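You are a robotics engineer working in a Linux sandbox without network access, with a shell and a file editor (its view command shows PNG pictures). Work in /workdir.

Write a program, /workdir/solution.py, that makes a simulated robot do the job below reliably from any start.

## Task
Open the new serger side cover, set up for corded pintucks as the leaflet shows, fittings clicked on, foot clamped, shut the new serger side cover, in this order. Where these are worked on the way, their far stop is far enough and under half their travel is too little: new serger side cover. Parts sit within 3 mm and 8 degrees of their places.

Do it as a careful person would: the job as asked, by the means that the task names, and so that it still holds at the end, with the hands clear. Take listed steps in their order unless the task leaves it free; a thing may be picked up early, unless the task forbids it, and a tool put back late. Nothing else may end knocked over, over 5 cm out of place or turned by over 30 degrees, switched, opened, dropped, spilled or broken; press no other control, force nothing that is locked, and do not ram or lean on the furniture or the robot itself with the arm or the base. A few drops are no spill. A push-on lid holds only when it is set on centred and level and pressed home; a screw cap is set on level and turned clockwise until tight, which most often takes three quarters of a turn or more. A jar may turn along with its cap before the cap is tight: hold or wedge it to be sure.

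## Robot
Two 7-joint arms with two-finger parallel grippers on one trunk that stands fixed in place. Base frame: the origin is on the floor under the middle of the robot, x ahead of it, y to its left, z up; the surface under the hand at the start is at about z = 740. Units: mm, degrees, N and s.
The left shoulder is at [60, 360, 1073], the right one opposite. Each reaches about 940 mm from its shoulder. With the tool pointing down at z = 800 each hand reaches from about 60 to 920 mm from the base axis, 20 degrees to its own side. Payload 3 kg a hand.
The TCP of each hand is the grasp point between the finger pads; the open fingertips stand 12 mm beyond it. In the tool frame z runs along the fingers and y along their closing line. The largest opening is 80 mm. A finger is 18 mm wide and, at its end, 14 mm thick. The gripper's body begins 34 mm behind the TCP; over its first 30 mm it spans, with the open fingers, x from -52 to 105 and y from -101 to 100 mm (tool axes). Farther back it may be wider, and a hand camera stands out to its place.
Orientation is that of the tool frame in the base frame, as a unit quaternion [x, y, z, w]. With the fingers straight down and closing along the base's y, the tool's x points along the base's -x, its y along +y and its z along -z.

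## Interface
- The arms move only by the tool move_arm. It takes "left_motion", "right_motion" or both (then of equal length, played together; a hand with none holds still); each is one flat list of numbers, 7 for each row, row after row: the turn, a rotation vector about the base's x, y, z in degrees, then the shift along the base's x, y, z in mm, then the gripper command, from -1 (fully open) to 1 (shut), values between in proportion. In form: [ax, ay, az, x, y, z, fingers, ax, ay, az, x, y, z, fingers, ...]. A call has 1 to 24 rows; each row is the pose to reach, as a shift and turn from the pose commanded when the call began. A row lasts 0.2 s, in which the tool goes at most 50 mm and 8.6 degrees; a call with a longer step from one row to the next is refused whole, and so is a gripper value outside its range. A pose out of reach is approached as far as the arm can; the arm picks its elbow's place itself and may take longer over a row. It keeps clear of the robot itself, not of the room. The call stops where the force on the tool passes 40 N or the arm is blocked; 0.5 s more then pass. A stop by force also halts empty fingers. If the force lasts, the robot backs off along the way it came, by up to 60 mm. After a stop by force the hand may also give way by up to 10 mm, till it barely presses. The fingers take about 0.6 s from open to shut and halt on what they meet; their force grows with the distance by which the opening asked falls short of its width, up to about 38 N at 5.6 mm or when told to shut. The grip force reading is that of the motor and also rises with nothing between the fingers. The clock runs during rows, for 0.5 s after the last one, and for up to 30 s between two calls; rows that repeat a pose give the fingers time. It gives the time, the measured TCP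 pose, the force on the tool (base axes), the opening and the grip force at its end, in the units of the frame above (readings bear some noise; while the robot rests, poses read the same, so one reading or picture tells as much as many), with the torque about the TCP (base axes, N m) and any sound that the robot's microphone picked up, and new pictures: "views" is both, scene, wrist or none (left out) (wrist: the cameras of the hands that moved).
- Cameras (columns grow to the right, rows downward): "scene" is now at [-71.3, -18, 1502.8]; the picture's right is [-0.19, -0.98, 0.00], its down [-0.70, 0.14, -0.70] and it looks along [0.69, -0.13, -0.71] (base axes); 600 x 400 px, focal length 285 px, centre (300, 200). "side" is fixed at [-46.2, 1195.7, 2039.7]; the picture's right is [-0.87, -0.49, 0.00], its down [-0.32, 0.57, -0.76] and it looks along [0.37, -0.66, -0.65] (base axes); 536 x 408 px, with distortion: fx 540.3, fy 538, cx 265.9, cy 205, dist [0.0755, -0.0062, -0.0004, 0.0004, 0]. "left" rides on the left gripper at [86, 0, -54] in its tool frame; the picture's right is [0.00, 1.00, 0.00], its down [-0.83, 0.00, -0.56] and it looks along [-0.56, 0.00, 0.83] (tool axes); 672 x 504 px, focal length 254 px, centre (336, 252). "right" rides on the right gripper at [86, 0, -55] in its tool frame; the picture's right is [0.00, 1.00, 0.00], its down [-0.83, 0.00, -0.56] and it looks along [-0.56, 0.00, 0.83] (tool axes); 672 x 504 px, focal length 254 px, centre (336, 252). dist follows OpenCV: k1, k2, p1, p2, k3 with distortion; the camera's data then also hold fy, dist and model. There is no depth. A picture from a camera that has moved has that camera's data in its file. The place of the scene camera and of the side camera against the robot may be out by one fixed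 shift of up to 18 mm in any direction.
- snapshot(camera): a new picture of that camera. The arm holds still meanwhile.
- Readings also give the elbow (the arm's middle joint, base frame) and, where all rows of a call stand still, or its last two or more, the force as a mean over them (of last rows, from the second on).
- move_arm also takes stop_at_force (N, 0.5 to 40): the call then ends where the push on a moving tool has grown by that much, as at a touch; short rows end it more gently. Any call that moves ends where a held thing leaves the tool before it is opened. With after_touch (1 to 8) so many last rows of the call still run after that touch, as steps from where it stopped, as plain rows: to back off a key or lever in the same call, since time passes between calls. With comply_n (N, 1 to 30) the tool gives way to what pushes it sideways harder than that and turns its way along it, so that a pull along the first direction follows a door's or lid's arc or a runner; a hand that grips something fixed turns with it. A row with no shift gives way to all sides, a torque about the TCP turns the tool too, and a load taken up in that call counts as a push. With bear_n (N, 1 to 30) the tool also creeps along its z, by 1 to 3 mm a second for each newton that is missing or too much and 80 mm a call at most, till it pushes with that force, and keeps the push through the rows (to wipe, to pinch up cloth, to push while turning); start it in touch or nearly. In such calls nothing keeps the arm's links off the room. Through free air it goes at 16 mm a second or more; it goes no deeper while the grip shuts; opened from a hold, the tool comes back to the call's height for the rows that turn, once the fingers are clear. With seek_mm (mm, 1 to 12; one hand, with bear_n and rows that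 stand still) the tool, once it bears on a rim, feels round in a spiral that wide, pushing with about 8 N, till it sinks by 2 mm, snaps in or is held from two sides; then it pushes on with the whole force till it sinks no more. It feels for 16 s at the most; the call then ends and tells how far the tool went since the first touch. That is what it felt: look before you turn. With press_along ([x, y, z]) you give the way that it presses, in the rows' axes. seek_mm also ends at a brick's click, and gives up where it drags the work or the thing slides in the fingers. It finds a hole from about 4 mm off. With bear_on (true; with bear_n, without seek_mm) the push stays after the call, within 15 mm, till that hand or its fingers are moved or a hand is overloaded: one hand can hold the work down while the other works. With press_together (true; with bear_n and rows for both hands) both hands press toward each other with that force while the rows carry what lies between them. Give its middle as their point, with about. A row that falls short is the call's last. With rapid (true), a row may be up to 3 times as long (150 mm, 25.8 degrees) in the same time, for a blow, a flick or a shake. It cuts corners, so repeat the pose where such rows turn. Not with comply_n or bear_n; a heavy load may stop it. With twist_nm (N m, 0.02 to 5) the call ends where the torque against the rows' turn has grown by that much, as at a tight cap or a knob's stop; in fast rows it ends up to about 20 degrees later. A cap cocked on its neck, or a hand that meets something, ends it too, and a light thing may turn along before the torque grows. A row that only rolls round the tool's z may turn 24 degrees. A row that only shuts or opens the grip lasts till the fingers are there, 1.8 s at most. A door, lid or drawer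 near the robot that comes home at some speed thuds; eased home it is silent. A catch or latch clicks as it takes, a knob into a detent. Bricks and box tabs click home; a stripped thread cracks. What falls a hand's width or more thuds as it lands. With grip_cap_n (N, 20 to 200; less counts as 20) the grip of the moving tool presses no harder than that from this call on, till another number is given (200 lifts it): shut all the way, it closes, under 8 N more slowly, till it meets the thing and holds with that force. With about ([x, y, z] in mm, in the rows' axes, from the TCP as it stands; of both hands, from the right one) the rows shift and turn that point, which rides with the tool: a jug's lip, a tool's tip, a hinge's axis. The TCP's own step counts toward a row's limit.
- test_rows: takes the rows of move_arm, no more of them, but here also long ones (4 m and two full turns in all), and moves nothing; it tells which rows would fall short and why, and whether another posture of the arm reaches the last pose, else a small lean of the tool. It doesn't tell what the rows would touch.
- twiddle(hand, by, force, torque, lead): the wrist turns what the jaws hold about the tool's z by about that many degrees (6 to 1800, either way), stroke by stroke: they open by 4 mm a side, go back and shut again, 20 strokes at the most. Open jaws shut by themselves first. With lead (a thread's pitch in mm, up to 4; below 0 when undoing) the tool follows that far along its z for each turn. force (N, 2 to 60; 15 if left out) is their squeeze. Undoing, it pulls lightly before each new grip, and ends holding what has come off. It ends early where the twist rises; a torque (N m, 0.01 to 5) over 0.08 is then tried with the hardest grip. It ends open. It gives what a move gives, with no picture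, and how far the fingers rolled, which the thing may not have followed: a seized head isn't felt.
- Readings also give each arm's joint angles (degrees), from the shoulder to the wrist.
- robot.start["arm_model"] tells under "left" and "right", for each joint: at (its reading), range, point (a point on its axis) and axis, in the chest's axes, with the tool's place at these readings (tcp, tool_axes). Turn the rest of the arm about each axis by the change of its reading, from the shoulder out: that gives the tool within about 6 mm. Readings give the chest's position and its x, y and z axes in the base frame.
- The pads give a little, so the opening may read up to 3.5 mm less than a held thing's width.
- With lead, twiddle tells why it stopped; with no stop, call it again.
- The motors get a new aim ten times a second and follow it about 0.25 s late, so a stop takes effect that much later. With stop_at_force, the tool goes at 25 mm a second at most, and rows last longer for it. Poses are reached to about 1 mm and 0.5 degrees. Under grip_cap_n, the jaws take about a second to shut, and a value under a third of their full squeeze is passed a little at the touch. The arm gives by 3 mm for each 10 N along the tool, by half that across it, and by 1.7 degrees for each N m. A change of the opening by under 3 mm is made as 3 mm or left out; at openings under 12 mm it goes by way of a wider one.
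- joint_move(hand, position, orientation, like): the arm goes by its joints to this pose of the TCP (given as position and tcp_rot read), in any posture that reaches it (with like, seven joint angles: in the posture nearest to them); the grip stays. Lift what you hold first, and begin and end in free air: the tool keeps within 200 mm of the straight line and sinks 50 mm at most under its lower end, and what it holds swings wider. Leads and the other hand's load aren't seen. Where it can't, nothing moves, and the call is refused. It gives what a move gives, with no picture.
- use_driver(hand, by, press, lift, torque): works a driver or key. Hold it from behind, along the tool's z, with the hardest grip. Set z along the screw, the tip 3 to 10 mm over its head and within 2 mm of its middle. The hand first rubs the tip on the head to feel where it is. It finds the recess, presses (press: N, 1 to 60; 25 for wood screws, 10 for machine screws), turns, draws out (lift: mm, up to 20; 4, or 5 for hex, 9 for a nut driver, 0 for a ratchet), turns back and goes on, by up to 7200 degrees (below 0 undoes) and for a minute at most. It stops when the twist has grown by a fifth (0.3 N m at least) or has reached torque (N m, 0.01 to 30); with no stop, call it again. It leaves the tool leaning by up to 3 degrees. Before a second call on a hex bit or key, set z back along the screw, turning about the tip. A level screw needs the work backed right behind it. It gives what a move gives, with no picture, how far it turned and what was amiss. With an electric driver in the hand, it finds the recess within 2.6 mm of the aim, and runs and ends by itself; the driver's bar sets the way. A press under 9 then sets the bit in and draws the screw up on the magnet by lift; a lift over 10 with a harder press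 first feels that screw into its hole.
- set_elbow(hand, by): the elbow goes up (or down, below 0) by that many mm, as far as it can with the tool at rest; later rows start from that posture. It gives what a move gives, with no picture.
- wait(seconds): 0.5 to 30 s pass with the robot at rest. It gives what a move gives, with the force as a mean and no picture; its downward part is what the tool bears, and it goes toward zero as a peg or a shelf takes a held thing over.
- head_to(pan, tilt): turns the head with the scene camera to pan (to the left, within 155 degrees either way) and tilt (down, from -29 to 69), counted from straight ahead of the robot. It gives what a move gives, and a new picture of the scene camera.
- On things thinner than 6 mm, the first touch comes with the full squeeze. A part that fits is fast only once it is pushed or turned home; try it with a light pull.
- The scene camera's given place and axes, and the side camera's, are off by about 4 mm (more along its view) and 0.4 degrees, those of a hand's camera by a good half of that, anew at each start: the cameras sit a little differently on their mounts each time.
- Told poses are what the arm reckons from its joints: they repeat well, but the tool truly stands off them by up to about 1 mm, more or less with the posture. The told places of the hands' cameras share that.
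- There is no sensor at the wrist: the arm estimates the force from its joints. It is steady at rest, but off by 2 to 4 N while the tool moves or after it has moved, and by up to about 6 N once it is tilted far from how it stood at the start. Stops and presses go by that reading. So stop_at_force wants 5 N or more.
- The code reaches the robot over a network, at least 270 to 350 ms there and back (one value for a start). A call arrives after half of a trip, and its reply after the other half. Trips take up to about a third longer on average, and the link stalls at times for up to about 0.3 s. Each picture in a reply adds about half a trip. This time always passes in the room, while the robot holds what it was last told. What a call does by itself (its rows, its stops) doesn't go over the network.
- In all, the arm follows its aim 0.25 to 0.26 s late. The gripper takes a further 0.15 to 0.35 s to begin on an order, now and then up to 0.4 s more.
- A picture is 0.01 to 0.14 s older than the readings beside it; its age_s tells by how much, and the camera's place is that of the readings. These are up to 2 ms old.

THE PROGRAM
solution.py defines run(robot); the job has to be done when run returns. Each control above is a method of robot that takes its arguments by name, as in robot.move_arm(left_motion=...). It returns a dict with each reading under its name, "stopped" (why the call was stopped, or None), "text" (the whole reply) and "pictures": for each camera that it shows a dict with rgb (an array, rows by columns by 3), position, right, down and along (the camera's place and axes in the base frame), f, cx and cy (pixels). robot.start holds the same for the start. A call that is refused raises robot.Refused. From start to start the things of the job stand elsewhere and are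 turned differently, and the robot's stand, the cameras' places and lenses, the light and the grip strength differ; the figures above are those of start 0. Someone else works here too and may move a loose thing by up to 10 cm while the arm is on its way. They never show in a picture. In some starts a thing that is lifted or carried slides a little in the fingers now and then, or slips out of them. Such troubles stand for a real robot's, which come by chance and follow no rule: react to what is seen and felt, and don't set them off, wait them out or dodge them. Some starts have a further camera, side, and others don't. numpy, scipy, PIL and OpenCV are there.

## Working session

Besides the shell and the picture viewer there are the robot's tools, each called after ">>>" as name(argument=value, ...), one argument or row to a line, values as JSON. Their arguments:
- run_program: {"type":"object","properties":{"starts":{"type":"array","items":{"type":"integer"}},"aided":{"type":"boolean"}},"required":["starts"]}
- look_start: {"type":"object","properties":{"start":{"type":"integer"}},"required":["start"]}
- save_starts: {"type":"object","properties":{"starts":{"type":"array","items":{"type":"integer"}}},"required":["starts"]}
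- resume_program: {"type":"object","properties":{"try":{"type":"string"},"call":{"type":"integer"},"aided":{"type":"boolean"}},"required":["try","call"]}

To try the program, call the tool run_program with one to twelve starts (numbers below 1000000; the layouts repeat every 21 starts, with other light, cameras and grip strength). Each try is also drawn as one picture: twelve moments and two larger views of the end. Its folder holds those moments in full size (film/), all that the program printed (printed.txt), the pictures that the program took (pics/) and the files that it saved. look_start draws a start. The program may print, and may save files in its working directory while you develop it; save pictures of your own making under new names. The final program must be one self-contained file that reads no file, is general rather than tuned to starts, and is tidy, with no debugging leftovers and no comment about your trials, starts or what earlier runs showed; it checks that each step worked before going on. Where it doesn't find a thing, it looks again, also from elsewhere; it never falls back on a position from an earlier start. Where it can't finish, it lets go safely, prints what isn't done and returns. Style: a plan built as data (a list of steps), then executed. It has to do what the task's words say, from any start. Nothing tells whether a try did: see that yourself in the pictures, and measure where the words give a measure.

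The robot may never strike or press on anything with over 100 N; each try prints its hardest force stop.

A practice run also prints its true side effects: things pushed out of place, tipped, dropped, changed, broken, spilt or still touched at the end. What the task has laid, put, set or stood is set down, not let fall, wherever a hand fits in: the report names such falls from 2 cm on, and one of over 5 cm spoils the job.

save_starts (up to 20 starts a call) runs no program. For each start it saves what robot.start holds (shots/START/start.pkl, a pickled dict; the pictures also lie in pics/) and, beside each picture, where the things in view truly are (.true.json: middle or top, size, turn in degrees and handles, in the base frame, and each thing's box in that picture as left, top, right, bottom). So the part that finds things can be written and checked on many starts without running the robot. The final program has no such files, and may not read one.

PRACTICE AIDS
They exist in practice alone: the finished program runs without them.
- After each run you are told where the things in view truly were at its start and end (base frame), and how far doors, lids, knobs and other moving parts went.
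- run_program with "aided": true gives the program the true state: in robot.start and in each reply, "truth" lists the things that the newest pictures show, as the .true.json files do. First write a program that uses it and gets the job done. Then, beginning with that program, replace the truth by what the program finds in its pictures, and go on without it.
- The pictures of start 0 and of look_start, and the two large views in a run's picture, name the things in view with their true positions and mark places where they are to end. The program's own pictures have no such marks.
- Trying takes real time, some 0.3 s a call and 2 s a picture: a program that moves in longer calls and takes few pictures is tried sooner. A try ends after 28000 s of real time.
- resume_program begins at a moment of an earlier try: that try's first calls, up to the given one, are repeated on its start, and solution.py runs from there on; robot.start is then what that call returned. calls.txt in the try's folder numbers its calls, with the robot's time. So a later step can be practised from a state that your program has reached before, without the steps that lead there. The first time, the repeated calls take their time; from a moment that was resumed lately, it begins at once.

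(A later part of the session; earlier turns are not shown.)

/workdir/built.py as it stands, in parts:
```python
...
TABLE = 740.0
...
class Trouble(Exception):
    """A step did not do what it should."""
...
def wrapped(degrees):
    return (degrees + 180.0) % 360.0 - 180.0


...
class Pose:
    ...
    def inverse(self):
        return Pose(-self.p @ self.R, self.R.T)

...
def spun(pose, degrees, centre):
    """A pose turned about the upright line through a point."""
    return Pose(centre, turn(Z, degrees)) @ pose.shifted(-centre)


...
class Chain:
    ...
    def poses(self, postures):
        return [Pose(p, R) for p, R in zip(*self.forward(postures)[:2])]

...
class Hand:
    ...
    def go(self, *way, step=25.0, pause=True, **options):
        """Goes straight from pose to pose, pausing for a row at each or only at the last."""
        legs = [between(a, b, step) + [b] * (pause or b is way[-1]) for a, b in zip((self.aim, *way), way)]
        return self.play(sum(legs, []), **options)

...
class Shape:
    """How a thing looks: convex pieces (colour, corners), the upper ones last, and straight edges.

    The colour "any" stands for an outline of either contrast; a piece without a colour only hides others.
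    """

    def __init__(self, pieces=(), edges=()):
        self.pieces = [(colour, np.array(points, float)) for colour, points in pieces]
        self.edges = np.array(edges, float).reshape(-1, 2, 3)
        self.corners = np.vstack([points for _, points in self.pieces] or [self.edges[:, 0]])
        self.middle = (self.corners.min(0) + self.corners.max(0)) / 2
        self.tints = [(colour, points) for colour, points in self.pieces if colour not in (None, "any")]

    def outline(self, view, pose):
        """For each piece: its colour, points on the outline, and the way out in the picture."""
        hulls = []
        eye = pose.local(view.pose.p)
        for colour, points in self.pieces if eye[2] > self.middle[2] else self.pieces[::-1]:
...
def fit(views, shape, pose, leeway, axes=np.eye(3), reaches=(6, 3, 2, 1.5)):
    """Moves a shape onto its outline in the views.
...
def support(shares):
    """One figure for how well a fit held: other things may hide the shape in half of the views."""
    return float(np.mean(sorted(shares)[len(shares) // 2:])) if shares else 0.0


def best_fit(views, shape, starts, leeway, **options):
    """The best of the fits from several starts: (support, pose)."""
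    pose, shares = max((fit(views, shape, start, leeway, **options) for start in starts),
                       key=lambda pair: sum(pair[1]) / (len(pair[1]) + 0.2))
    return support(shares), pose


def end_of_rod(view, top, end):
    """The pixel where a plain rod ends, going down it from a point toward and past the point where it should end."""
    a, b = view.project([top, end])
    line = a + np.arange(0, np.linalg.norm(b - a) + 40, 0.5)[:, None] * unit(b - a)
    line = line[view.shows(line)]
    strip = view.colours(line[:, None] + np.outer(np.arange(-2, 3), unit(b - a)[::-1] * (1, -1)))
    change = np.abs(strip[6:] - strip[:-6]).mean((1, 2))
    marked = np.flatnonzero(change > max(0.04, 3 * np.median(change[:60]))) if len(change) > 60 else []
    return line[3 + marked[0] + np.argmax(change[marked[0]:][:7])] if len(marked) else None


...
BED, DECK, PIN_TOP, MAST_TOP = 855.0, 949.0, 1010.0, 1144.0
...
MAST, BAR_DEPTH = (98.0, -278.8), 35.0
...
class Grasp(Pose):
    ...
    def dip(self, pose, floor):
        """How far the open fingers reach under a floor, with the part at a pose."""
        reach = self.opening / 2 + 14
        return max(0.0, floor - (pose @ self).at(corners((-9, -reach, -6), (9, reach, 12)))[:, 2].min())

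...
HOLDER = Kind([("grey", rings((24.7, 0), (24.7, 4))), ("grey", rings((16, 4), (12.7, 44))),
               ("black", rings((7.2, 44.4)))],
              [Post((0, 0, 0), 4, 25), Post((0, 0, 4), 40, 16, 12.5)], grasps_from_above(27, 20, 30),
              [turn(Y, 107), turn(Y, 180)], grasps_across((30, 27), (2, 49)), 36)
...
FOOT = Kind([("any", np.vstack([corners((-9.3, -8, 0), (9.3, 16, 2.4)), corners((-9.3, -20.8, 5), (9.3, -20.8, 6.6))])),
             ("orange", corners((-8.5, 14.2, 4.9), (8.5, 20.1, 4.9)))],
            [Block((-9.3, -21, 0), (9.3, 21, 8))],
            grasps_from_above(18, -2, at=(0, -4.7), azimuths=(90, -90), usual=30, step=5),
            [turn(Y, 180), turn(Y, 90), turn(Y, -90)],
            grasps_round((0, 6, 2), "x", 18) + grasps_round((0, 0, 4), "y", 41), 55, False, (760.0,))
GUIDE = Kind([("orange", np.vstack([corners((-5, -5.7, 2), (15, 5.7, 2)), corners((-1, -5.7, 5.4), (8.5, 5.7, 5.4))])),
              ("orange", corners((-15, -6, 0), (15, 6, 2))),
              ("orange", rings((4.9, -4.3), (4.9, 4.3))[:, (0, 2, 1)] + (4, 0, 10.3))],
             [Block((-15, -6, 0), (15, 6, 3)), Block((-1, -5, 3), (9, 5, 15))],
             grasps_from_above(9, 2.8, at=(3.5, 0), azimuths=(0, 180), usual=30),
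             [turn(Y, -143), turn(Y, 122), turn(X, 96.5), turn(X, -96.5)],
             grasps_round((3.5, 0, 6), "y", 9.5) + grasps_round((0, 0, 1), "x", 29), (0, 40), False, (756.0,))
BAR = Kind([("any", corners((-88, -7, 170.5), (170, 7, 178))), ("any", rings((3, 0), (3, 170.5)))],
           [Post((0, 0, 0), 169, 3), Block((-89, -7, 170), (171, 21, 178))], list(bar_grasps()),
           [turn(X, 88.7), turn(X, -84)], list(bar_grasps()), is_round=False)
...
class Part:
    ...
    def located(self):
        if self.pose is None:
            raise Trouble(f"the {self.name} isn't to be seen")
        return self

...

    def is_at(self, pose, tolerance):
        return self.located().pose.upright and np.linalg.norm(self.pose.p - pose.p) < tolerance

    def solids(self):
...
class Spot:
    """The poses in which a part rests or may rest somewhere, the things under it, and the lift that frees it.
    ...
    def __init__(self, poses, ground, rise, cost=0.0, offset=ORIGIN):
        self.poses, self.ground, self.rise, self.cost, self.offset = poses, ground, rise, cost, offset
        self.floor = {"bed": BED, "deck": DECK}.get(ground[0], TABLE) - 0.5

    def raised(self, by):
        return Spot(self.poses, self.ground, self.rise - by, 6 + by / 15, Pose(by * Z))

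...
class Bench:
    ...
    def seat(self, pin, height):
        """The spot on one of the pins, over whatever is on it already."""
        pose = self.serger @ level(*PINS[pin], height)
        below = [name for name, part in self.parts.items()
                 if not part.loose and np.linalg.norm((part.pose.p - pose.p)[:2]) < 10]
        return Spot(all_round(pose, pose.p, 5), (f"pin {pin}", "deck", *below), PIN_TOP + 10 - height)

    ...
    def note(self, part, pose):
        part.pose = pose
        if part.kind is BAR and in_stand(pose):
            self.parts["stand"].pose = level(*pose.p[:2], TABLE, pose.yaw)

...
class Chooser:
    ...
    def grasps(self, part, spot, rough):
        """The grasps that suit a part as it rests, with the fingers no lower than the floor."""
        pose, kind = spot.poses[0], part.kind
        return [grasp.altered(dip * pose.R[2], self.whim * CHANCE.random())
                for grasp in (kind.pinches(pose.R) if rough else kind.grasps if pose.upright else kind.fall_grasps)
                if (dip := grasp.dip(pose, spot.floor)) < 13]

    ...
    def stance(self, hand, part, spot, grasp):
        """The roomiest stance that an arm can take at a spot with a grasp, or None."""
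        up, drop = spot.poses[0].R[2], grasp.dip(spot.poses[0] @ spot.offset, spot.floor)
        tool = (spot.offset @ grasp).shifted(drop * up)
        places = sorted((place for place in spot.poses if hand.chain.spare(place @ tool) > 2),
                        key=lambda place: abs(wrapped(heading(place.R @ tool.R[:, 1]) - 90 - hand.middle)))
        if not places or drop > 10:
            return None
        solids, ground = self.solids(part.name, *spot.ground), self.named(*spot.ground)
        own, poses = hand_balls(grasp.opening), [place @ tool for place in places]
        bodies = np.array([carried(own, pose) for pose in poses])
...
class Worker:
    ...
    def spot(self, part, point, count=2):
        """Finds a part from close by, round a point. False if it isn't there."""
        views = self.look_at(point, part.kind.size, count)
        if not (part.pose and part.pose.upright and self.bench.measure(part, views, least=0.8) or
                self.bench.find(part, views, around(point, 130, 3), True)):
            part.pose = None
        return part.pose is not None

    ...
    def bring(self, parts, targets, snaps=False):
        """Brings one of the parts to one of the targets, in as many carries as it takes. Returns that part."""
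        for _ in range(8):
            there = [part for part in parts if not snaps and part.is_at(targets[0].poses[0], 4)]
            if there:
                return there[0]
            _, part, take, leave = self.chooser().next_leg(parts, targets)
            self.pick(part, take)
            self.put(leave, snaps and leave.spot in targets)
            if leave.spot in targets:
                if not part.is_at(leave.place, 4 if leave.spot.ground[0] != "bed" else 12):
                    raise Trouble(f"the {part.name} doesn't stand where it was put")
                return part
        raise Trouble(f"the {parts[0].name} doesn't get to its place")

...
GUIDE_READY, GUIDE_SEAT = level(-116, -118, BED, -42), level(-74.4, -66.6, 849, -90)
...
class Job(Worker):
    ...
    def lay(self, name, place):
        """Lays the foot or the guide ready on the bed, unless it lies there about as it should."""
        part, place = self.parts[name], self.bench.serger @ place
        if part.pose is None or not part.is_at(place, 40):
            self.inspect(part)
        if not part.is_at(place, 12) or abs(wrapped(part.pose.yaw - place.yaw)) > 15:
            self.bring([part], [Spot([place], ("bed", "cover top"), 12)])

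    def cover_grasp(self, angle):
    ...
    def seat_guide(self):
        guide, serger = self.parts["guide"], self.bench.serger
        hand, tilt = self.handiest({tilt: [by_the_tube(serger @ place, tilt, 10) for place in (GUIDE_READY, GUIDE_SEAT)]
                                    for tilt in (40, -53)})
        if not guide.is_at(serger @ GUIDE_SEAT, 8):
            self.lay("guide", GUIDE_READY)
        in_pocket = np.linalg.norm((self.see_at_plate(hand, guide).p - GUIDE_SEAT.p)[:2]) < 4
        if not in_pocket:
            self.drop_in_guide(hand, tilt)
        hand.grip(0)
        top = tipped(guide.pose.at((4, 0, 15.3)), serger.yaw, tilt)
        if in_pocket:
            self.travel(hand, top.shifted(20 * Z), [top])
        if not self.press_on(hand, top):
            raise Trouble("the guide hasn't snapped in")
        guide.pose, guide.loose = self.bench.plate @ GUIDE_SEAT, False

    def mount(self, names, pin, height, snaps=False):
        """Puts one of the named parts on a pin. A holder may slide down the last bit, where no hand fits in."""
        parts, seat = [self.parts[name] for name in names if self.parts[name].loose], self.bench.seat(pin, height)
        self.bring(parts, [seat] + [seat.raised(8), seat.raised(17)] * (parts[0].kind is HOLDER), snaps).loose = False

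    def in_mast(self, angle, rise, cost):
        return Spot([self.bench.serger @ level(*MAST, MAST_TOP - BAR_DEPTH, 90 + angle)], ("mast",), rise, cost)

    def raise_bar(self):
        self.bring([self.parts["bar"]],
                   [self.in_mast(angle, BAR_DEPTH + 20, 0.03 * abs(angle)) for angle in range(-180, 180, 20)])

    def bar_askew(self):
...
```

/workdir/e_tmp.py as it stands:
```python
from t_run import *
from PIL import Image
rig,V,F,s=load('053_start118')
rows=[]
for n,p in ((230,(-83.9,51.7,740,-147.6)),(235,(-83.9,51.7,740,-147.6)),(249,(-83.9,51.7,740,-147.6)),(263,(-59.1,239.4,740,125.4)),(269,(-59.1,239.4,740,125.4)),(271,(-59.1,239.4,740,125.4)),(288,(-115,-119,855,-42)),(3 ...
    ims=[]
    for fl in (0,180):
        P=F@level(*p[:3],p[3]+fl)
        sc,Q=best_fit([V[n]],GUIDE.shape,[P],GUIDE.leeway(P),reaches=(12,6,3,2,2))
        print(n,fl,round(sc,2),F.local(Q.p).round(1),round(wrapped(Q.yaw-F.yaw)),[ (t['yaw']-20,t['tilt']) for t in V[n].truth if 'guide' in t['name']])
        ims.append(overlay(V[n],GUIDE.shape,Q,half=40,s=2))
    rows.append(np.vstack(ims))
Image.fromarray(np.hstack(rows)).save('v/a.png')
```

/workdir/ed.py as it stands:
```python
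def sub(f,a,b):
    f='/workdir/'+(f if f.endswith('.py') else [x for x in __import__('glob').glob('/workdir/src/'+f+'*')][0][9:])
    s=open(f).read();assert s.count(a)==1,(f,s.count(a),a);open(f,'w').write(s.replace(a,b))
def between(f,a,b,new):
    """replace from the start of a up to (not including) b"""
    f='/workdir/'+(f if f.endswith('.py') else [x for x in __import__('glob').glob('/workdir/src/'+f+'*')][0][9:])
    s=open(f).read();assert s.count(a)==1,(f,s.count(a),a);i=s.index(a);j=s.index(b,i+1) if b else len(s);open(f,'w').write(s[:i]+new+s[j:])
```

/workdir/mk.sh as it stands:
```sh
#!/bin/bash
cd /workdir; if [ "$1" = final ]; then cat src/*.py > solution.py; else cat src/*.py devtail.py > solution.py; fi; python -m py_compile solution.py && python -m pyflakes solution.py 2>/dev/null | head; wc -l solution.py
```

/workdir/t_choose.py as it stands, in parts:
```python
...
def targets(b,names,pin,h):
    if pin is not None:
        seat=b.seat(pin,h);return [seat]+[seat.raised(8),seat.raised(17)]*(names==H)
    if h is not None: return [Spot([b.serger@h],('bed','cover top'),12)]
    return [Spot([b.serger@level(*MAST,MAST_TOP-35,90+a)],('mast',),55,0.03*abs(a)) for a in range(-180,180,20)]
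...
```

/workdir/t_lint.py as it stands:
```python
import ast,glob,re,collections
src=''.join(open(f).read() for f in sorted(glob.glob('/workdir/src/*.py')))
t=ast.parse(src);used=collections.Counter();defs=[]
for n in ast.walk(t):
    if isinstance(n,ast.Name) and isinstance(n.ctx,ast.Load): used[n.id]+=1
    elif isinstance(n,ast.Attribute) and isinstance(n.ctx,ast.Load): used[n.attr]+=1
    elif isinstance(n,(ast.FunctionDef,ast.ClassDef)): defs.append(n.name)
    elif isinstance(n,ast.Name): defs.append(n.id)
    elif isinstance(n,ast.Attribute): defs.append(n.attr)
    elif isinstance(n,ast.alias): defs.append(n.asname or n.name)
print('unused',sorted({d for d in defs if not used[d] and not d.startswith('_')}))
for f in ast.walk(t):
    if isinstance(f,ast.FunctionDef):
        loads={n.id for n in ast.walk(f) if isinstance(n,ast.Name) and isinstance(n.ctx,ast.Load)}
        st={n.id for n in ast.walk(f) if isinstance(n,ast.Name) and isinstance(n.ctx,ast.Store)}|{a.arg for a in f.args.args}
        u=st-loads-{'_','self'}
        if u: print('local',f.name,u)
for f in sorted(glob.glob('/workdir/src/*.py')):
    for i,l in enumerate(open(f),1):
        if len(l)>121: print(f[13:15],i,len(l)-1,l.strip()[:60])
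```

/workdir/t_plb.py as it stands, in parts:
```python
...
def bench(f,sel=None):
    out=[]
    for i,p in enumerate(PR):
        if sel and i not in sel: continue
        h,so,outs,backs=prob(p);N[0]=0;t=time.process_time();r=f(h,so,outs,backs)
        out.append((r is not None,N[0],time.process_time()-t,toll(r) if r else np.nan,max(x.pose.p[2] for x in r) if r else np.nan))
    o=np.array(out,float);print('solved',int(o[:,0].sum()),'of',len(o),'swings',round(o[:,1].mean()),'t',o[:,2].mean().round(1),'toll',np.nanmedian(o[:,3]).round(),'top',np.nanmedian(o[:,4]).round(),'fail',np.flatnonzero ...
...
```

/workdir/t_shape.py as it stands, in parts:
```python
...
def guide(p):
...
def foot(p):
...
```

```bash
cd /workdir; export OMP_NUM_THREADS=1; cp -r src /tmp/src_053b; python - <<'E'
from ed import *
sub('h_','''        self.floor = {"bed": BED, "deck": DECK}.get(ground[0], TABLE) - 0.5

''','''
    def floor(self, kind):
        """How low the fingers may go. They keep off a tape that may lie on the table, except for the flat foot."""
        return {"bed": BED, "deck": DECK}.get(self.ground[0], TABLE + 2 * (kind is not FOOT)) - 0.5

''')
sub('i_','grasp.dip(pose, spot.floor)','grasp.dip(pose, spot.floor(kind))')
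sub('i_','spot.offset, spot.floor)','spot.offset, spot.floor(part.kind))')
sub('f_fit','''    The colour "any" stands for an outline of either contrast; a piece without a colour only hides others.
    """

    def __init__(self, pieces=(), edges=()):
''','''    The colour "any" stands for an outline of either contrast; a piece without a colour only hides others.
    A reversible shape looks much the same from above when it is turned end for end.
    """

    def __init__(self, pieces=(), edges=(), reversible=False):
        self.reversible = reversible
''')
between('f_fit','def best_fit(','def end_of_rod','''def best_fit(views, shape, starts, leeway, **options):
    """The best of the fits from several starts, or the reverse of it if that is plainly better: (support, pose)."""
    def merit(found):
        return sum(found[1]) / (len(found[1]) + 0.2)
    pose, shares = best = max((fit(views, shape, start, leeway, **options) for start in starts), key=merit)
    if shape.reversible and pose.upright:
        reverse = fit(views, shape, spun(pose, 180, pose.p), leeway, **options)
        if support(reverse[1]) > 0.85 and merit(reverse) > merit(best) + 0.07:
            pose, shares = reverse
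    return support(shares), pose


''')
sub('g_','''(0, 40), False, (756.0,))
''','''(0, 40), False, (756.0,))
GUIDE.shape.reversible = True
''')
sub('f_fit','''edges=(), reversible=False):
        self.reversible = reversible
''','''edges=()):
''')
sub('f_fit','''turned end for end.
    """

''','''turned end for end.
    """
    reversible = False

''')
sub('j_','''            there = [part for part in parts if not snaps and part.is_at(targets[0].poses[0], 4)]
            if there:
                return there[0]
''','')
sub('g_','''    def is_at(self, pose, tolerance):
        return self.located().pose.upright and np.linalg.norm(self.pose.p - pose.p) < tolerance
''','''    def is_at(self, pose, distance, angle=181):
        return (self.located().pose.upright and np.linalg.norm(self.pose.p - pose.p) < distance and
                abs(wrapped(self.pose.yaw - pose.yaw)) < angle)
''')
sub('k_','''        if not part.is_at(place, 12) or abs(wrapped(part.pose.yaw - place.yaw)) > 15:
            self.bring([part], [Spot([place], ("bed", "cover top"), 12)])
''','''        if not part.is_at(place, 12, 15):
            self.bring([part], [Spot([place], ("bed", "cover top"), 12)])
        if not part.is_at(place, 12, 15):
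            raise Trouble(f"the {name} has turned as it was laid down")
''')
sub('k_','''        part.pose = pose
        return self.bench.plate.inverse() @ pose
''','''        turned, part.pose = wrapped(pose.yaw - part.pose.yaw), pose
        if abs(turned) > 90:
            raise Trouble(f"the {part.name} lies the wrong way round")
        return self.bench.plate.inverse() @ pose
''')
sub('k_','if not guide.is_at(serger @ GUIDE_SEAT, 8):','if not guide.is_at(serger @ GUIDE_SEAT, 8, 90):')
sub('k_','''        self.bring(parts, [seat] + [seat.raised(8), seat.raised(17)] * (parts[0].kind is HOLDER), snaps).loose = False
''','''        seats = [seat] + [seat.raised(8), seat.raised(17)] * (parts[0].kind is HOLDER)
        there = [part for part in parts if not snaps and part.is_at(seat.poses[0], 4)]
        (there[0] if there else self.bring(parts, seats, snaps)).loose = False
''')
sub('k_','''        self.bring([self.parts["bar"]],
                   [self.in_mast(angle, BAR_DEPTH + 20, 0.03 * abs(angle)) for angle in range(-180, 180, 20)])
''','''        masts = [self.in_mast(angle, BAR_DEPTH + 20, 0.03 * abs(angle)) for angle in range(-180, 180, 20)]
        if not self.parts["bar"].is_at(masts[0].poses[0], 4):
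            self.bring([self.parts["bar"]], masts)
''')
E
./mk.sh; python t_lint.py; python e_tmp.py; grep -n "floor" t_*.py devtail.py | head; cat t_sim.py | head -50
```

```text
2582 solution.py
unused []
230 0 0.46 [-83.1  49.6 740. ] -150 [(33.0, 0)]
230 180 0.67 [-83.5  50.3 740. ] 31 [(33.0, 0)]
235 0 0.87 [-83.8  51.8 740. ] -147 [(33.0, 0)]
235 180 0.8 [-83.7  51.8 740. ] 33 [(33.0, 0)]
249 0 0.74 [-83.6  52.3 740. ] -147 [(33.0, 0)]
249 180 0.65 [-83.5  52.3 740. ] 33 [(33.0, 0)]
263 0 1.0 [-59.1 239.4 740. ] 125 [(-54.0, 0)]
263 180 1.0 [-59.1 239.3 740. ] -55 [(-54.0, 0)]
269 0 0.95 [-59.2 239.9 740. ] 126 [(-54.0, 0)]
269 180 1.0 [-59.2 239.9 740. ] -54 [(-54.0, 0)]
271 0 0.98 [-59.6 240.4 740. ] -54 [(-54.0, 0)]
271 180 0.98 [-59.6 240.4 740. ] -54 [(-54.0, 0)]
288 0 1.0 [-115.1 -118.9  855. ] 138 [(138.0, 0)]
288 180 1.0 [-115.1 -118.9  855. ] 138 [(138.0, 0)]
362 0 0.99 [-114.6 -120.2  855. ] 139 [(138.0, 0)]
362 180 0.99 [-114.7 -120.2  855. ] 139 [(138.0, 0)]
t_sim.py:39:        q=(aim+rng.normal(0,55+t/3,3))*(1,1,0);z=b.floor_at(q+1200*Z)
t_sim.py:40:        if z>TABLE and (rng.random()<0.6 or b.floor_at(q+1200*Z+(15,15,0))!=z or b.floor_at(q+1200*Z-(15,15,0))!=z or kind is BAR): continue
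"""kinematic Monte Carlo of fallen parts: t_sim.py seed0 seed1 [names]"""
from t_choose import *
import built
LOG=[]
def play(h,poses,**k):
    for P in sweep([h.aim,*poses],25,8)[1:]:
        r=h.chain.follow([P],h.joints)
        if not len(r): h.rig.halt='out of reach';h.aim=h.pose;LOG.append('REACH');return False
        h.joints=r[0,0];h.pose=h.aim=P
    h.rig.halt=None
    if h.opening>0: h.gap=h.opening
    return True
def hop(h,s): h.joints=s.posture;h.pose=h.aim=s.pose;return True
def close_on(w,h,what,gap,*a): h.opening=0;h.gap=gap
def touch(h,goal,*a): h.go(goal);return 0.0
Hand.play,Hand.hop,Hand.look,Hand.touch,Hand.press=play,hop,lambda h:None,touch,lambda h:True
Worker.close_on=close_on;Worker.review=lambda w,v:v;Bench.measure=lambda *a,**k:True;Hold.check=lambda h:None
Worker.inspect=lambda w,p:None;Worker.search=lambda w:None
Worker.set_down=lambda w,goal,*a:(w.hold.hand.go(goal),0.0)[1]
_nl=Chooser.next_leg
def nl(c,parts,T):
    leg=_nl(c,parts,T);LOG.append(('ASIDE' if leg.part not in parts else '')+told(leg)+('' if leg.leave.spot in T else '@'+leg.leave.spot.ground[0][0]+'u'*(not leg.leave.place.upright)));return leg
Chooser.next_leg=nl
def job_at(s,k,b=None):
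    j=Job(Fake(s));b=j.bench=bench_of(s);j.parts=b.parts;j.first_views=[1]
    for h in (j.left,j.right): h.pose=h.aim=h.home;h.joints=h.rest
    for i,(names,pin,h) in enumerate(JOBS[:k]):
        p=b.parts[names[i-2] if names==H else names[0]];p.pose=targets(b,names,pin,h)[0].poses[0];p.loose=i<2
    if k>=2:
        b.cover=55
        for n,q in (('foot',FOOT_SEAT),('guide',GUIDE_SEAT)): b.parts[n].pose=b.serger@q;b.parts[n].loose=False
    return j
def fall(j,k,rng):
    b=j.bench;names,pin,h=JOBS[k];p=b.parts[names[k-2] if names==H else names[0]];kind=p.kind
    a,c=p.middle(),targets(b,names,pin,h)[0].poses[0].p;solids=b.solids(p.name,'table')
    R=np.eye(3) if rng.random()<0.4 and kind is not BAR else kind.falls[rng.integers(len(kind.falls)) if rng.random()<0.5 else 0]
    aim=a+(c-a)*np.clip(rng.uniform(-0.2,1),0,1)
    for t in range(500):
        q=(aim+rng.normal(0,55+t/3,3))*(1,1,0);z=b.floor_at(q+1200*Z)
        if z>TABLE and (rng.random()<0.6 or b.floor_at(q+1200*Z+(15,15,0))!=z or b.floor_at(q+1200*Z-(15,15,0))!=z or kind is BAR): continue
        pose=kind.resting(turn(Z,rng.uniform(0,360))@R,q+z*Z)
        if q[0]>b.serger.p[0]-150 and clearance(solids,carried(kind.balls,pose.shifted(1.5*Z)))>0.5: break
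    p.pose=pose;return p
def action(j,k):
    names,pin,h=JOBS[k]
    if pin is not None: return (Job.mount,names,pin,h,names==('cap',))
    return (Job.lay,names[0],h) if h is not None else (Job.turn_bar,)
def case(seed,ks=None):
    rng=np.random.default_rng(seed);s=int(rng.integers(21));k=int(rng.choice(ks or range(11)));j=job_at(s,k);p=fall(j,k,rng)
    if JOBS[k][0]==H:
```

```bash
cd /workdir; grep -c "^ok" /tmp/sim_round.txt; grep "^FAIL" /tmp/sim_round.txt | cut -c1-110; ./mk.sh
```

```text
78
FAIL 1 s9 orange cone [271, -215, 761] L96 {no hand can bring the orange cone } 1s
FAIL 2 s17 holder 3 [135, -370, 762] L0 {no hand can bring the holder 3 to } 35s
FAIL 8 s15 holder 3 [202, -333, 762] L180 {no hand can bring the holder 3 to } 121s
FAIL 30 s2 holder 2 [197, -339, 762] L180 {no hand can bring the holder 2 to } 122s
FAIL 35 s2 holder 3 [200, -376, 758] L107 {no hand can bring the holder 3 to } 4s
FAIL 36 s8 holder 2 [209, -153, 762] L0 {no hand can bring the holder 2 to } 90s
FAIL 38 s5 yellow cone [87, -369, 801] L0 {no hand can bring the yellow cone } 147s
FAIL 45 s19 orange cone [280, -190, 761] L96 {no hand can bring the orange cone } 4s
FAIL 50 s16 reel [133, -379, 761] L90 ~R30(2s,12)@tu {the right hand finds no way} ~R30(2s,12)@tu ~R30(2s,12)@
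FAIL 56 s7 blue cone [195, -332, 801] L0 {no hand can bring the blue cone to} 47s
FAIL 65 s3 holder 1 [220, -197, 762] L180 {no hand can bring the holder 1 to } 127s
FAIL 68 s10 yellow cone [188, -399, 761] L96 {no hand can bring the yellow cone } 6s
FAIL 69 s1 orange cone [226, -249, 761] L96 {no hand can bring the orange cone } 1s
FAIL 70 s13 yellow cone [189, -377, 761] L96 {no hand can bring the yellow cone } 1s
FAIL 78 s15 yellow cone [250, -284, 761] L96 {no hand can bring the yellow cone } 2s
FAIL 81 s1 yellow cone [193, -333, 801] L0 {no hand can bring the yellow cone } 54s
FAIL 84 s13 blue cone [149, -415, 761] L96 {no hand can bring the blue cone to} 1s
FAIL 85 s14 holder 1 [203, -350, 762] L180 {no hand can bring the holder 1 to } 90s
FAIL 87 s12 orange cone [160, -366, 761] L96 {no hand can bring the orange cone } 5s
FAIL 88 s10 holder 2 [251, -300, 758] L107 {no hand can bring the holder 2 to } 6s
FAIL 96 s17 blue cone [79, -403, 761] L96 {no hand can bring the blue cone to} 4s
FAIL 99 s20 orange cone [199, -201, 761] L96 {no hand can bring the orange cone } 2s
2582 solution.py
```

>>> run_program(
  starts=[129,130,131,132,133,134,135,136,137,138,139,145],
)

```text
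start 129: the program ran to its end; ended at 281 s after 129 calls; force stops 0; side effects: tuck foot on the floor; picture: runs/054_start129/film.png
truly, at the start (base frame, mm): new serger side cover middle [429.0, 81.0, 809.0], turned to -0.0 degrees (shut 0.0, open 55.0); corded tuck foot middle [478.0, 272.0, 764.0], turned -122.0 degrees; cone holder middle [499.0, -299.0, 762.0], turned -96.0 degrees; serger cone middle [642.0, -386.0, 796.0], turned -89.0 degrees; cone holder middle [561.0, -380.0, 762.0], turned -75.0 degrees; serger cone middle [734.0, -402.0, 796.0], turned -70.0 degrees; cone holder middle [445.0, -495.0, 762.0], turned -65.0 degrees; serger cone middle [617.0, -256.0, 796.0], turned -93.0 degrees; cord reel middle [509.0, -195.0, 758.0], turned -56.0 degrees; pintuck guide middle [455.0, 227.0, 763.0], turned -122.0 degrees; reel cap middle [459.0, -370.0, 746.0], turned -85.0 degrees; thread bar middle [840.0, -259.0, 840.0], turned -148.0 degrees; new serger stitch length dial middle [572.0, -183.0, 962.0], turned to 90.0 degrees (shut 0.0, open 180.0); new serger speed slider middle [476.0, 0.0, 959.0], slid to 0.0 (shut 0.0, open 20.0); new serger hem selector middle [521.0, -132.0, 964.0], slid to -0.0 (shut 0.0, open 14.0); new serger presser foot lever middle [441.0, 148.0, 912.0], turned to 0.0 degrees (shut 0.0, open 50.0)
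truly, at the end (base frame, mm): new serger side cover middle [429.0, 81.0, 809.0], turned to -0.0 degrees (shut 0.0, open 55.0); corded tuck foot middle [63.0, 382.0, 4.0], turned -87.0 degrees; cone holder middle [499.0, -299.0, 762.0], turned -96.0 degrees; serger cone middle [642.0, -386.0, 796.0], turned -89.0 degrees; cone holder middle [561.0, -380.0, 762.0], turned -75.0 degrees; serger cone middle [734.0, -402.0, 796.0], turned -70.0 degrees; cone holder middle [445.0, -495.0, 762.0], turned -65.0 degrees; serger cone middle [617.0, -256.0, 796.0], turned -93.0 degrees; cord reel middle [509.0, -195.0, 758.0], turned -56.0 degrees; pintuck guide middle [455.0, 227.0, 763.0], turned -122.0 degrees; reel cap middle [459.0, -370.0, 746.0], turned -85.0 degrees; thread bar middle [840.0, -259.0, 840.0], turned -148.0 degrees; new serger presser foot lever middle [441.0, 148.0, 912.0], turned to 0.0 degrees (shut 0.0, open 50.0); new serger stitch length dial middle [572.0, -183.0, 962.0], turned to 90.0 degrees (shut 0.0, open 180.0); new serger hem selector middle [521.0, -132.0, 964.0], slid to -0.0 (shut 0.0, open 14.0)
truly, parts that move: new serger side cover turns from 0 (shut) to 55 (open) degrees: -0 at the start, -0 to -0 on the way, -0 at the end; new serger stitch length dial turns from 0 (shut) to 180 (open) degrees: 90 at the start, 90 to 90 on the way, 90 at the end; new serger speed slider slides from 0 (shut) to 20 (open) mm: 0 at the start, 0 to 0 on the way, 0 at the end; new serger hem selector slides from 0 (shut) to 14 (open) mm: -0 at the start, -0 to -0 on the way, -0 at the end; new serger presser foot lever turns from 0 (shut) to 50 (open) degrees: 0 at the start, 0 to 0 on the way, 0 at the end; new serger threading door turns from 0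 (shut) to 85 (open) degrees: -0 at the start, -0 to -0 on the way, -0 at the end; new serger presser bar slides from 0 (shut) to 7 (open) mm: 0 at the start, 0 to 0 on the way, 0 at the end; new serger needle bar slides from 0 (shut) to 14 (open) mm: -0 at the start, -0 to -0 on the way, -0 at the end
[55] trouble: lay the foot ready on the needle plate: what was gripped has slipped out of the fingers
[102] trouble: lay the foot ready on the needle plate: the left hand was stopped: left hand out of reach, approached as far as the arm can: row 3 (row 3: the arm would meet the robot's body; short by 12.0 mm and 2.0 degrees)
[106] trouble: lay the foot ready on the needle plate: the left hand was stopped: left hand out of reach, approached as far as the arm can: row 1 (row 1: the arm would meet the robot's body; short by 10.0 mm and 2.0 degrees)
[110] trouble: lay the foot ready on the needle plate: the left hand was stopped: left hand out of reach, approached as far as the arm can: row 1 (row 1: the arm would meet the robot's body; short by 10.0 mm and 2.0 degrees)
[114] trouble: lay the foot ready on the needle plate: the left hand was stopped: left hand out of reach, approached as far as the arm can: row 1 (row 1: the arm would meet the robot's body; short by 10.0 mm and 2.0 degrees)
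[118] trouble: lay the foot ready on the needle plate: the left hand was stopped: left hand out of reach, approached as far as the arm can: row 1 (row 1: the arm would meet the robot's body; short by 10.0 mm and 2.0 degrees)
[122] trouble: lay the foot ready on the needle plate: the left hand was stopped: left hand out of reach, approached as far as the arm can: row 1 (row 1: the arm would meet the robot's body; short by 10.0 mm and 2.0 degrees)
[126] trouble: lay the foot ready on the needle plate: the left hand was stopped: left hand out of reach, approached as far as the arm can: row 1 (row 1: the arm would meet the robot's body; short by 10.0 mm and 2.0 degrees)
[129] not done: lay the foot ready on the needle plate; lay the guide ready on the bed; open the side cover; slide the foot under the presser bar; clamp the foot with the lever; try the foot with a light pull; click the guide into its pocket; put a cone holder on the middle pin; put a cone holder on the left pin; put a cone holder on the right pin; put the yellow cone on the middle pin; put the orange cone on the left pin; put the blue cone on the right pin; put the cord reel on the front pin; click the cap on over the reel; stand the thread bar in the mast; turn the bar's long arm to the left; click the bar home; shut the side cover; take the hands clear
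calls 129 cpu 105

start 130: the program ran to its end; ended at 2047 s after 962 calls; force stops 0; side effects: none; picture: runs/054_start130/film.png
truly, at the start (base frame, mm): new serger side cover middle [429.0, -19.0, 809.0], turned to -0.0 degrees (shut 0.0, open 55.0); corded tuck foot middle [474.0, 287.0, 764.0], turned -111.0 degrees; cone holder middle [579.0, -306.0, 762.0], turned -68.0 degrees; serger cone middle [712.0, -397.0, 796.0], turned -72.0 degrees; cone holder middle [641.0, -494.0, 762.0], turned -71.0 degrees; serger cone middle [669.0, -582.0, 796.0], turned -117.0 degrees; cone holder middle [458.0, -605.0, 762.0], turned -65.0 degrees; serger cone middle [606.0, -391.0, 796.0], turned -86.0 degrees; cord reel middle [504.0, -295.0, 758.0], turned -66.0 degrees; pintuck guide middle [460.0, 238.0, 763.0], turned -111.0 degrees; reel cap middle [559.0, -494.0, 746.0], turned -76.0 degrees; thread bar middle [918.0, -308.0, 840.0], turned -175.0 degrees; new serger stitch length dial middle [572.0, -283.0, 962.0], turned to 90.0 degrees (shut 0.0, open 180.0); new serger hem selector middle [521.0, -232.0, 964.0], slid to -0.0 (shut 0.0, open 14.0); new serger presser foot lever middle [441.0, 48.0, 912.0], turned to 0.0 degrees (shut 0.0, open 50.0); new serger speed slider middle [476.0, -100.0, 959.0], slid to 0.0 (shut 0.0, open 20.0)
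truly, at the end (base frame, mm): new serger side cover middle [429.0, -19.0, 809.0], turned to 0.0 degrees (shut 0.0, open 55.0); corded tuck foot middle [464.0, -57.0, 859.0], turned -69.0 degrees; cone holder middle [722.0, -244.0, 971.0], turned -53.0 degrees; serger cone middle [675.0, -104.0, 1009.0], turned -72.0 degrees; cone holder middle [701.0, -171.0, 971.0], turned 33.0 degrees; serger cone middle [700.0, -172.0, 1009.0], turned -89.0 degrees; cone holder middle [676.0, -103.0, 971.0], turned 140.0 degrees; serger cone middle [722.0, -245.0, 1009.0], turned -40.0 degrees; cord reel middle [636.0, -281.0, 967.0], turned -67.0 degrees; pintuck guide middle [420.0, -68.0, 856.0], turned -70.0 degrees; reel cap middle [635.0, -280.0, 991.0], turned -47.0 degrees; thread bar middle [636.0, -172.0, 1198.0], turned -70.0 degrees; new serger stitch length dial middle [572.0, -283.0, 962.0], turned to 90.0 degrees (shut 0.0, open 180.0); new serger hem selector middle [521.0, -232.0, 964.0], slid to -0.0 (shut 0.0, open 14.0)
truly, parts that move: new serger side cover turns from 0 (shut) to 55 (open) degrees: -0 at the start, -0 to 55 on the way, 0 at the end; new serger stitch length dial turns from 0 (shut) to 180 (open) degrees: 90 at the start, 90 to 90 on the way, 90 at the end; new serger hem selector slides from 0 (shut) to 14 (open) mm: -0 at the start, -0 to -0 on the way, -0 at the end; new serger presser foot lever turns from 0 (shut) to 50 (open) degrees: 0 at the start, 0 to 50 on the way, 50 at the end; new serger speed slider slides from 0 (shut) to 20 (open) mm: 0 at the start, 0 to 0 on the way, 0 at the end; new serger threading door turns from 0 (shut) to 85 (open) degrees: -0 at the start, -0 to -0 on the way, -0 at the end; new serger presser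 bar slides from 0 (shut) to 7 (open) mm: 0 at the start, 0 to 6.6 on the way, 6.5 at the end; new serger needle bar slides from 0 (shut) to 14 (open) mm: -0 at the start, -0 to -0 on the way, -0 at the end
[79] trouble: lay the foot ready on the needle plate: what was gripped has slipped out of the fingers
[165] trouble: lay the foot ready on the needle plate: the foot wasn't seen as expected
[207] trouble: lay the foot ready on the needle plate: the foot wasn't seen as expected
[298] trouble: lay the foot ready on the needle plate: the foot wasn't seen as expected
[661] trouble: put the cord reel on the front pin: what was gripped has slipped out of the fingers
[715] trouble: put the cord reel on the front pin: the reel wasn't seen as expected
[727] trouble: put the cord reel on the front pin: what was gripped has slipped out of the fingers
[785] trouble: put the cord reel on the front pin: the reel wasn't seen as expected
calls 962 cpu 260

start 131: the program ran to its end; ended at 1195 s after 545 calls; force stops 0; side effects: none; picture: runs/054_start131/film.png
truly, at the start (base frame, mm): new serger side cover middle [429.0, 81.0, 809.0], turned to -0.0 degrees (shut 0.0, open 55.0); corded tuck foot middle [602.0, 377.0, 764.0], turned -55.0 degrees; cone holder middle [490.0, -259.0, 762.0], turned -75.0 degrees; serger cone middle [611.0, -374.0, 796.0], turned -92.0 degrees; cone holder middle [524.0, -376.0, 762.0], turned -92.0 degrees; serger cone middle [605.0, -491.0, 796.0], turned -94.0 degrees; cone holder middle [521.0, -479.0, 762.0], turned -120.0 degrees; serger cone middle [613.0, -271.0, 796.0], turned -67.0 degrees; cord reel middle [456.0, -187.0, 758.0], turned -78.0 degrees; pintuck guide middle [634.0, 337.0, 763.0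], turned -55.0 degrees; reel cap middle [458.0, -394.0, 746.0], turned -96.0 degrees; thread bar middle [785.0, -402.0, 840.0], turned 151.0 degrees; new serger stitch length dial middle [572.0, -183.0, 962.0], turned to 90.0 degrees (shut 0.0, open 180.0); new serger hem selector middle [521.0, -132.0, 964.0], slid to -0.0 (shut 0.0, open 14.0); new serger presser foot lever middle [441.0, 148.0, 912.0], turned to 0.0 degrees (shut 0.0, open 50.0); new serger speed slider middle [476.0, 0.0, 959.0], slid to 0.0 (shut 0.0, open 20.0)
truly, at the end (base frame, mm): new serger side cover middle [429.0, 81.0, 809.0], turned to 0.0 degrees (shut 0.0, open 55.0); corded tuck foot middle [464.0, 43.0, 859.0], turned -70.0 degrees; cone holder middle [700.0, -70.0, 971.0], turned 130.0 degrees; serger cone middle [675.0, -2.0, 1009.0], turned -89.0 degrees; cone holder middle [721.0, -143.0, 971.0], turned -17.0 degrees; serger cone middle [700.0, -70.0, 1009.0], turned -73.0 degrees; cone holder middle [675.0, -3.0, 971.0], turned -170.0 degrees; serger cone middle [722.0, -143.0, 1009.0], turned -67.0 degrees; cord reel middle [636.0, -179.0, 967.0], turned -55.0 degrees; pintuck guide middle [420.0, 32.0, 856.0], turned -71.0 degrees; reel cap middle [635.0, -180.0, 991.0], turned -66.0 degrees; thread bar middle [636.0, -73.0, 1198.0], turned -69.0 degrees; new serger presser foot lever middle [446.0, 150.0, 900.0], turned to 50.0 degrees (shut 0.0, open 50.0); new serger stitch length dial middle [572.0, -183.0, 962.0], turned to 90.0 degrees (shut 0.0, open 180.0); new serger hem selector middle [521.0, -132.0, 964.0], slid to -0.0 (shut 0.0, open 14.0)
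truly, parts that move: new serger side cover turns from 0 (shut) to 55 (open) degrees: -0 at the start, -0 to 55 on the way, 0 at the end; new serger stitch length dial turns from 0 (shut) to 180 (open) degrees: 90 at the start, 90 to 90 on the way, 90 at the end; new serger hem selector slides from 0 (shut) to 14 (open) mm: -0 at the start, -0 to -0 on the way, -0 at the end; new serger presser foot lever turns from 0 (shut) to 50 (open) degrees: 0 at the start, 0 to 50 on the way, 50 at the end; new serger speed slider slides from 0 (shut) to 20 (open) mm: 0 at the start, 0 to 0 on the way, 0 at the end; new serger presser bar slides from 0 (shut) to 7 (open) mm: 0 at the start, 0 to 6.6 on the way, 6.5 at the end; new serger needle bar slides from 0 (shut) to 14 (open) mm: -0 at the start, -0 to -0 on the way, -0 at the end; new serger threading door turns from 0 (shut) to 85 (open) degrees: -0 at the start, -0 to -0 on the way, -0 at the end
[259] trouble: put a cone holder on the left pin: no longer in its place: holder 2
[379] trouble: put the cord reel on the front pin: what was gripped has slipped out of the fingers
calls 545 cpu 140

start 132: the program ran to its end; ended at 1223 s after 606 calls; force stops 0; side effects: none; picture: runs/054_start132/film.png
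truly, at the start (base frame, mm): new serger side cover middle [479.0, -69.0, 809.0], turned to -0.0 degrees (shut 0.0, open 55.0); corded tuck foot middle [497.0, 116.0, 764.0], turned -94.0 degrees; cone holder middle [528.0, -418.0, 762.0], turned -112.0 degrees; serger cone middle [670.0, -543.0, 796.0], turned -94.0 degrees; cone holder middle [588.0, -512.0, 762.0], turned -108.0 degrees; serger cone middle [795.0, -599.0, 796.0], turned -98.0 degrees; cone holder middle [594.0, -627.0, 762.0], turned -73.0 degrees; serger cone middle [693.0, -384.0, 796.0], turned -57.0 degrees; cord reel middle [530.0, -296.0, 758.0], turned -109.0 degrees; pintuck guide middle [497.0, 64.0, 763.0], turned -94.0 degrees; reel cap middle [609.0, -435.0, 746.0], turned -91.0 degrees; thread bar middle [850.0, -486.0, 840.0], turned 165.0 degrees; new serger hem selector middle [571.0, -282.0, 964.0], slid to -0.0 (shut 0.0, open 14.0); new serger presser foot lever middle [491.0, -2.0, 912.0], turned to 0.0 degrees (shut 0.0, open 50.0); new serger speed slider middle [526.0, -150.0, 959.0], slid to 0.0 (shut 0.0, open 20.0); new serger stitch length dial middle [622.0, -333.0, 962.0], turned to 90.0 degrees (shut 0.0, open 180.0)
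truly, at the end (base frame, mm): new serger side cover middle [479.0, -69.0, 809.0], turned to -0.0 degrees (shut 0.0, open 55.0); corded tuck foot middle [514.0, -106.0, 859.0], turned -68.0 degrees; cone holder middle [771.0, -294.0, 971.0], turned -41.0 degrees; serger cone middle [724.0, -154.0, 1009.0], turned -94.0 degrees; cone holder middle [725.0, -153.0, 971.0], turned 117.0 degrees; serger cone middle [749.0, -221.0, 1009.0], turned 12.0 degrees; cone holder middle [750.0, -220.0, 971.0], turned 126.0 degrees; serger cone middle [771.0, -294.0, 1009.0], turned -57.0 degrees; cord reel middle [685.0, -330.0, 967.0], turned -50.0 degrees; pintuck guide middle [470.0, -118.0, 856.0], turned -70.0 degrees; reel cap middle [685.0, -330.0, 991.0], turned -61.0 degrees; thread bar middle [686.0, -223.0, 1198.0], turned -69.0 degrees; new serger hem selector middle [571.0, -282.0, 964.0], slid to -0.0 (shut 0.0, open 14.0); new serger stitch length dial middle [622.0, -333.0, 962.0], turned to 90.0 degrees (shut 0.0, open 180.0); new serger speed slider middle [526.0, -150.0, 959.0], slid to 0.0 (shut 0.0, open 20.0)
truly, parts that move: new serger side cover turns from 0 (shut) to 55 (open) degrees: -0 at the start, -0 to 55 on the way, -0 at the end; new serger hem selector slides from 0 (shut) to 14 (open) mm: -0 at the start, -0 to -0 on the way, -0 at the end; new serger presser foot lever turns from 0 (shut) to 50 (open) degrees: 0 at the start, 0 to 50 on the way, 50 at the end; new serger speed slider slides from 0 (shut) to 20 (open) mm: 0 at the start, 0 to 0 on the way, 0 at the end; new serger stitch length dial turns from 0 (shut) to 180 (open) degrees: 90 at the start, 90 to 90 on the way, 90 at the end; new serger threading door turns from 0 (shut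) to 85 (open) degrees: -0 at the start, -0 to -0 on the way, -0 at the end; new serger needle bar slides from 0 (shut) to 14 (open) mm: -0 at the start, -0 to -0 on the way, -0 at the end; new serger presser bar slides from 0 (shut) to 7 (open) mm: 0 at the start, 0 to 6.6 on the way, 6.6 at the end
[230] trouble: put a cone holder on the middle pin: no longer in its place: reel
[358] trouble: put the yellow cone on the middle pin: what was gripped has slipped out of the fingers
calls 606 cpu 132

start 133: the program ran to its end; ended at 1069 s after 511 calls; force stops 0; side effects: none; picture: runs/054_start133/film.png
truly, at the start (base frame, mm): new serger side cover middle [479.0, 31.0, 809.0], turned to -0.0 degrees (shut 0.0, open 55.0); corded tuck foot middle [566.0, 386.0, 764.0], turned -89.0 degrees; cone holder middle [676.0, -360.0, 762.0], turned -59.0 degrees; serger cone middle [790.0, -412.0, 796.0], turned -62.0 degrees; cone holder middle [591.0, -374.0, 762.0], turned -62.0 degrees; serger cone middle [670.0, -514.0, 796.0], turned -119.0 degrees; cone holder middle [582.0, -512.0, 762.0], turned -110.0 degrees; serger cone middle [563.0, -252.0, 796.0], turned -120.0 degrees; cord reel middle [482.0, -341.0, 758.0], turned -79.0 degrees; pintuck guide middle [571.0, 335.0, 763.0], turned -89.0 degrees; reel cap middle [401.0, -334.0, 746.0], turned -79.0 degrees; thread bar middle [854.0, -284.0, 840.0], turned 176.0 degrees; new serger stitch length dial middle [622.0, -233.0, 962.0], turned to 90.0 degrees (shut 0.0, open 180.0); new serger hem selector middle [571.0, -182.0, 964.0], slid to -0.0 (shut 0.0, open 14.0); new serger presser foot lever middle [491.0, 98.0, 912.0], turned to 0.0 degrees (shut 0.0, open 50.0);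 new serger speed slider middle [526.0, -50.0, 959.0], slid to 0.0 (shut 0.0, open 20.0)
truly, at the end (base frame, mm): new serger side cover middle [479.0, 31.0, 809.0], turned to 0.0 degrees (shut 0.0, open 55.0); corded tuck foot middle [514.0, -7.0, 859.0], turned -70.0 degrees; cone holder middle [725.0, -53.0, 971.0], turned 152.0 degrees; serger cone middle [725.0, -53.0, 1009.0], turned -62.0 degrees; cone holder middle [771.0, -194.0, 971.0], turned 9.0 degrees; serger cone middle [750.0, -121.0, 1009.0], turned -99.0 degrees; cone holder middle [750.0, -121.0, 971.0], turned 95.0 degrees; serger cone middle [772.0, -196.0, 1009.0], turned -105.0 degrees; cord reel middle [685.0, -231.0, 967.0], turned 96.0 degrees; pintuck guide middle [470.0, -18.0, 856.0], turned -70.0 degrees; reel cap middle [685.0, -230.0, 991.0], turned -59.0 degrees; thread bar middle [686.0, -122.0, 1198.0], turned -70.0 degrees; new serger stitch length dial middle [622.0, -233.0, 962.0], turned to 90.0 degrees (shut 0.0, open 180.0); new serger hem selector middle [571.0, -182.0, 964.0], slid to -0.0 (shut 0.0, open 14.0)
truly, parts that move: new serger side cover turns from 0 (shut) to 55 (open) degrees: -0 at the start, -0 to 55 on the way, 0 at the end; new serger stitch length dial turns from 0 (shut) to 180 (open) degrees: 90 at the start, 90 to 90 on the way, 90 at the end; new serger hem selector slides from 0 (shut) to 14 (open) mm: -0 at the start, -0 to -0 on the way, -0 at the end; new serger presser foot lever turns from 0 (shut) to 50 (open) degrees: 0 at the start, 0 to 50 on the way, 50 at the end; new serger speed slider slides from 0 (shut) to 20 (open) mm: 0 at the start, 0 to 0 on the way, 0 at the end; new serger threading door turns from 0 (shut) to 85 (open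) degrees: -0 at the start, -0 to -0 on the way, -0 at the end; new serger needle bar slides from 0 (shut) to 14 (open) mm: -0 at the start, -0 to -0 on the way, -0 at the end; new serger presser bar slides from 0 (shut) to 7 (open) mm: 0 at the start, 0 to 6.6 on the way, 6.5 at the end
calls 511 cpu 111

start 134: the program ran to its end; ended at 1523 s after 771 calls; force stops 1, the hardest at 40 N; side effects: none; picture: runs/054_start134/film.png
truly, at the start (base frame, mm): new serger side cover middle [429.0, 81.0, 809.0], turned to -0.0 degrees (shut 0.0, open 55.0); corded tuck foot middle [547.0, 354.0, 764.0], turned -54.0 degrees; cone holder middle [483.0, -253.0, 762.0], turned -81.0 degrees; serger cone middle [715.0, -273.0, 796.0], turned -107.0 degrees; cone holder middle [582.0, -369.0, 762.0], turned -78.0 degrees; serger cone middle [683.0, -437.0, 796.0], turned -125.0 degrees; cone holder middle [574.0, -490.0, 762.0], turned -100.0 degrees; serger cone middle [618.0, -278.0, 796.0], turned -65.0 degrees; cord reel middle [483.0, -172.0, 758.0], turned -74.0 degrees; pintuck guide middle [580.0, 315.0, 763.0], turned -54.0 degrees; reel cap middle [340.0, -354.0, 746.0], turned -93.0 degrees; thread bar middle [934.0, -252.0, 840.0], turned -154.0 degrees; new serger hem selector middle [521.0, -132.0, 964.0], slid to -0.0 (shut 0.0, open 14.0); new serger stitch length dial middle [572.0, -183.0, 962.0], turned to 90.0 degrees (shut 0.0, open 180.0); new serger presser foot lever middle [441.0, 148.0, 912.0], turned to 0.0 degrees (shut 0.0, open 50.0); new serger speed slider middle [476.0, 0.0, 959.0], slid to 0.0 (shut 0.0, open 20.0)
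truly, at the end (base frame, mm): new serger side cover middle [411.0, 129.0, 806.0], turned to 55.0 degrees (shut 0.0, open 55.0); corded tuck foot middle [464.0, 43.0, 859.0], turned -72.0 degrees; cone holder middle [675.0, -3.0, 971.0], turned -77.0 degrees; serger cone middle [675.0, -4.0, 1009.0], turned -172.0 degrees; cone holder middle [721.0, -143.0, 971.0], turned -129.0 degrees; serger cone middle [700.0, -72.0, 1009.0], turned -105.0 degrees; cone holder middle [700.0, -71.0, 971.0], turned 85.0 degrees; serger cone middle [722.0, -144.0, 1009.0], turned -30.0 degrees; cord reel middle [635.0, -179.0, 967.0], turned -4.0 degrees; pintuck guide middle [420.0, 32.0, 856.0], turned -71.0 degrees; reel cap middle [635.0, -180.0, 991.0], turned -17.0 degrees; thread bar middle [636.0, -72.0, 1198.0], turned -70.0 degrees; new serger presser foot lever middle [446.0, 150.0, 900.0], turned to 50.0 degrees (shut 0.0, open 50.0); new serger stitch length dial middle [572.0, -183.0, 962.0], turned to 90.0 degrees (shut 0.0, open 180.0); new serger hem selector middle [521.0, -132.0, 964.0], slid to -0.0 (shut 0.0, open 14.0)
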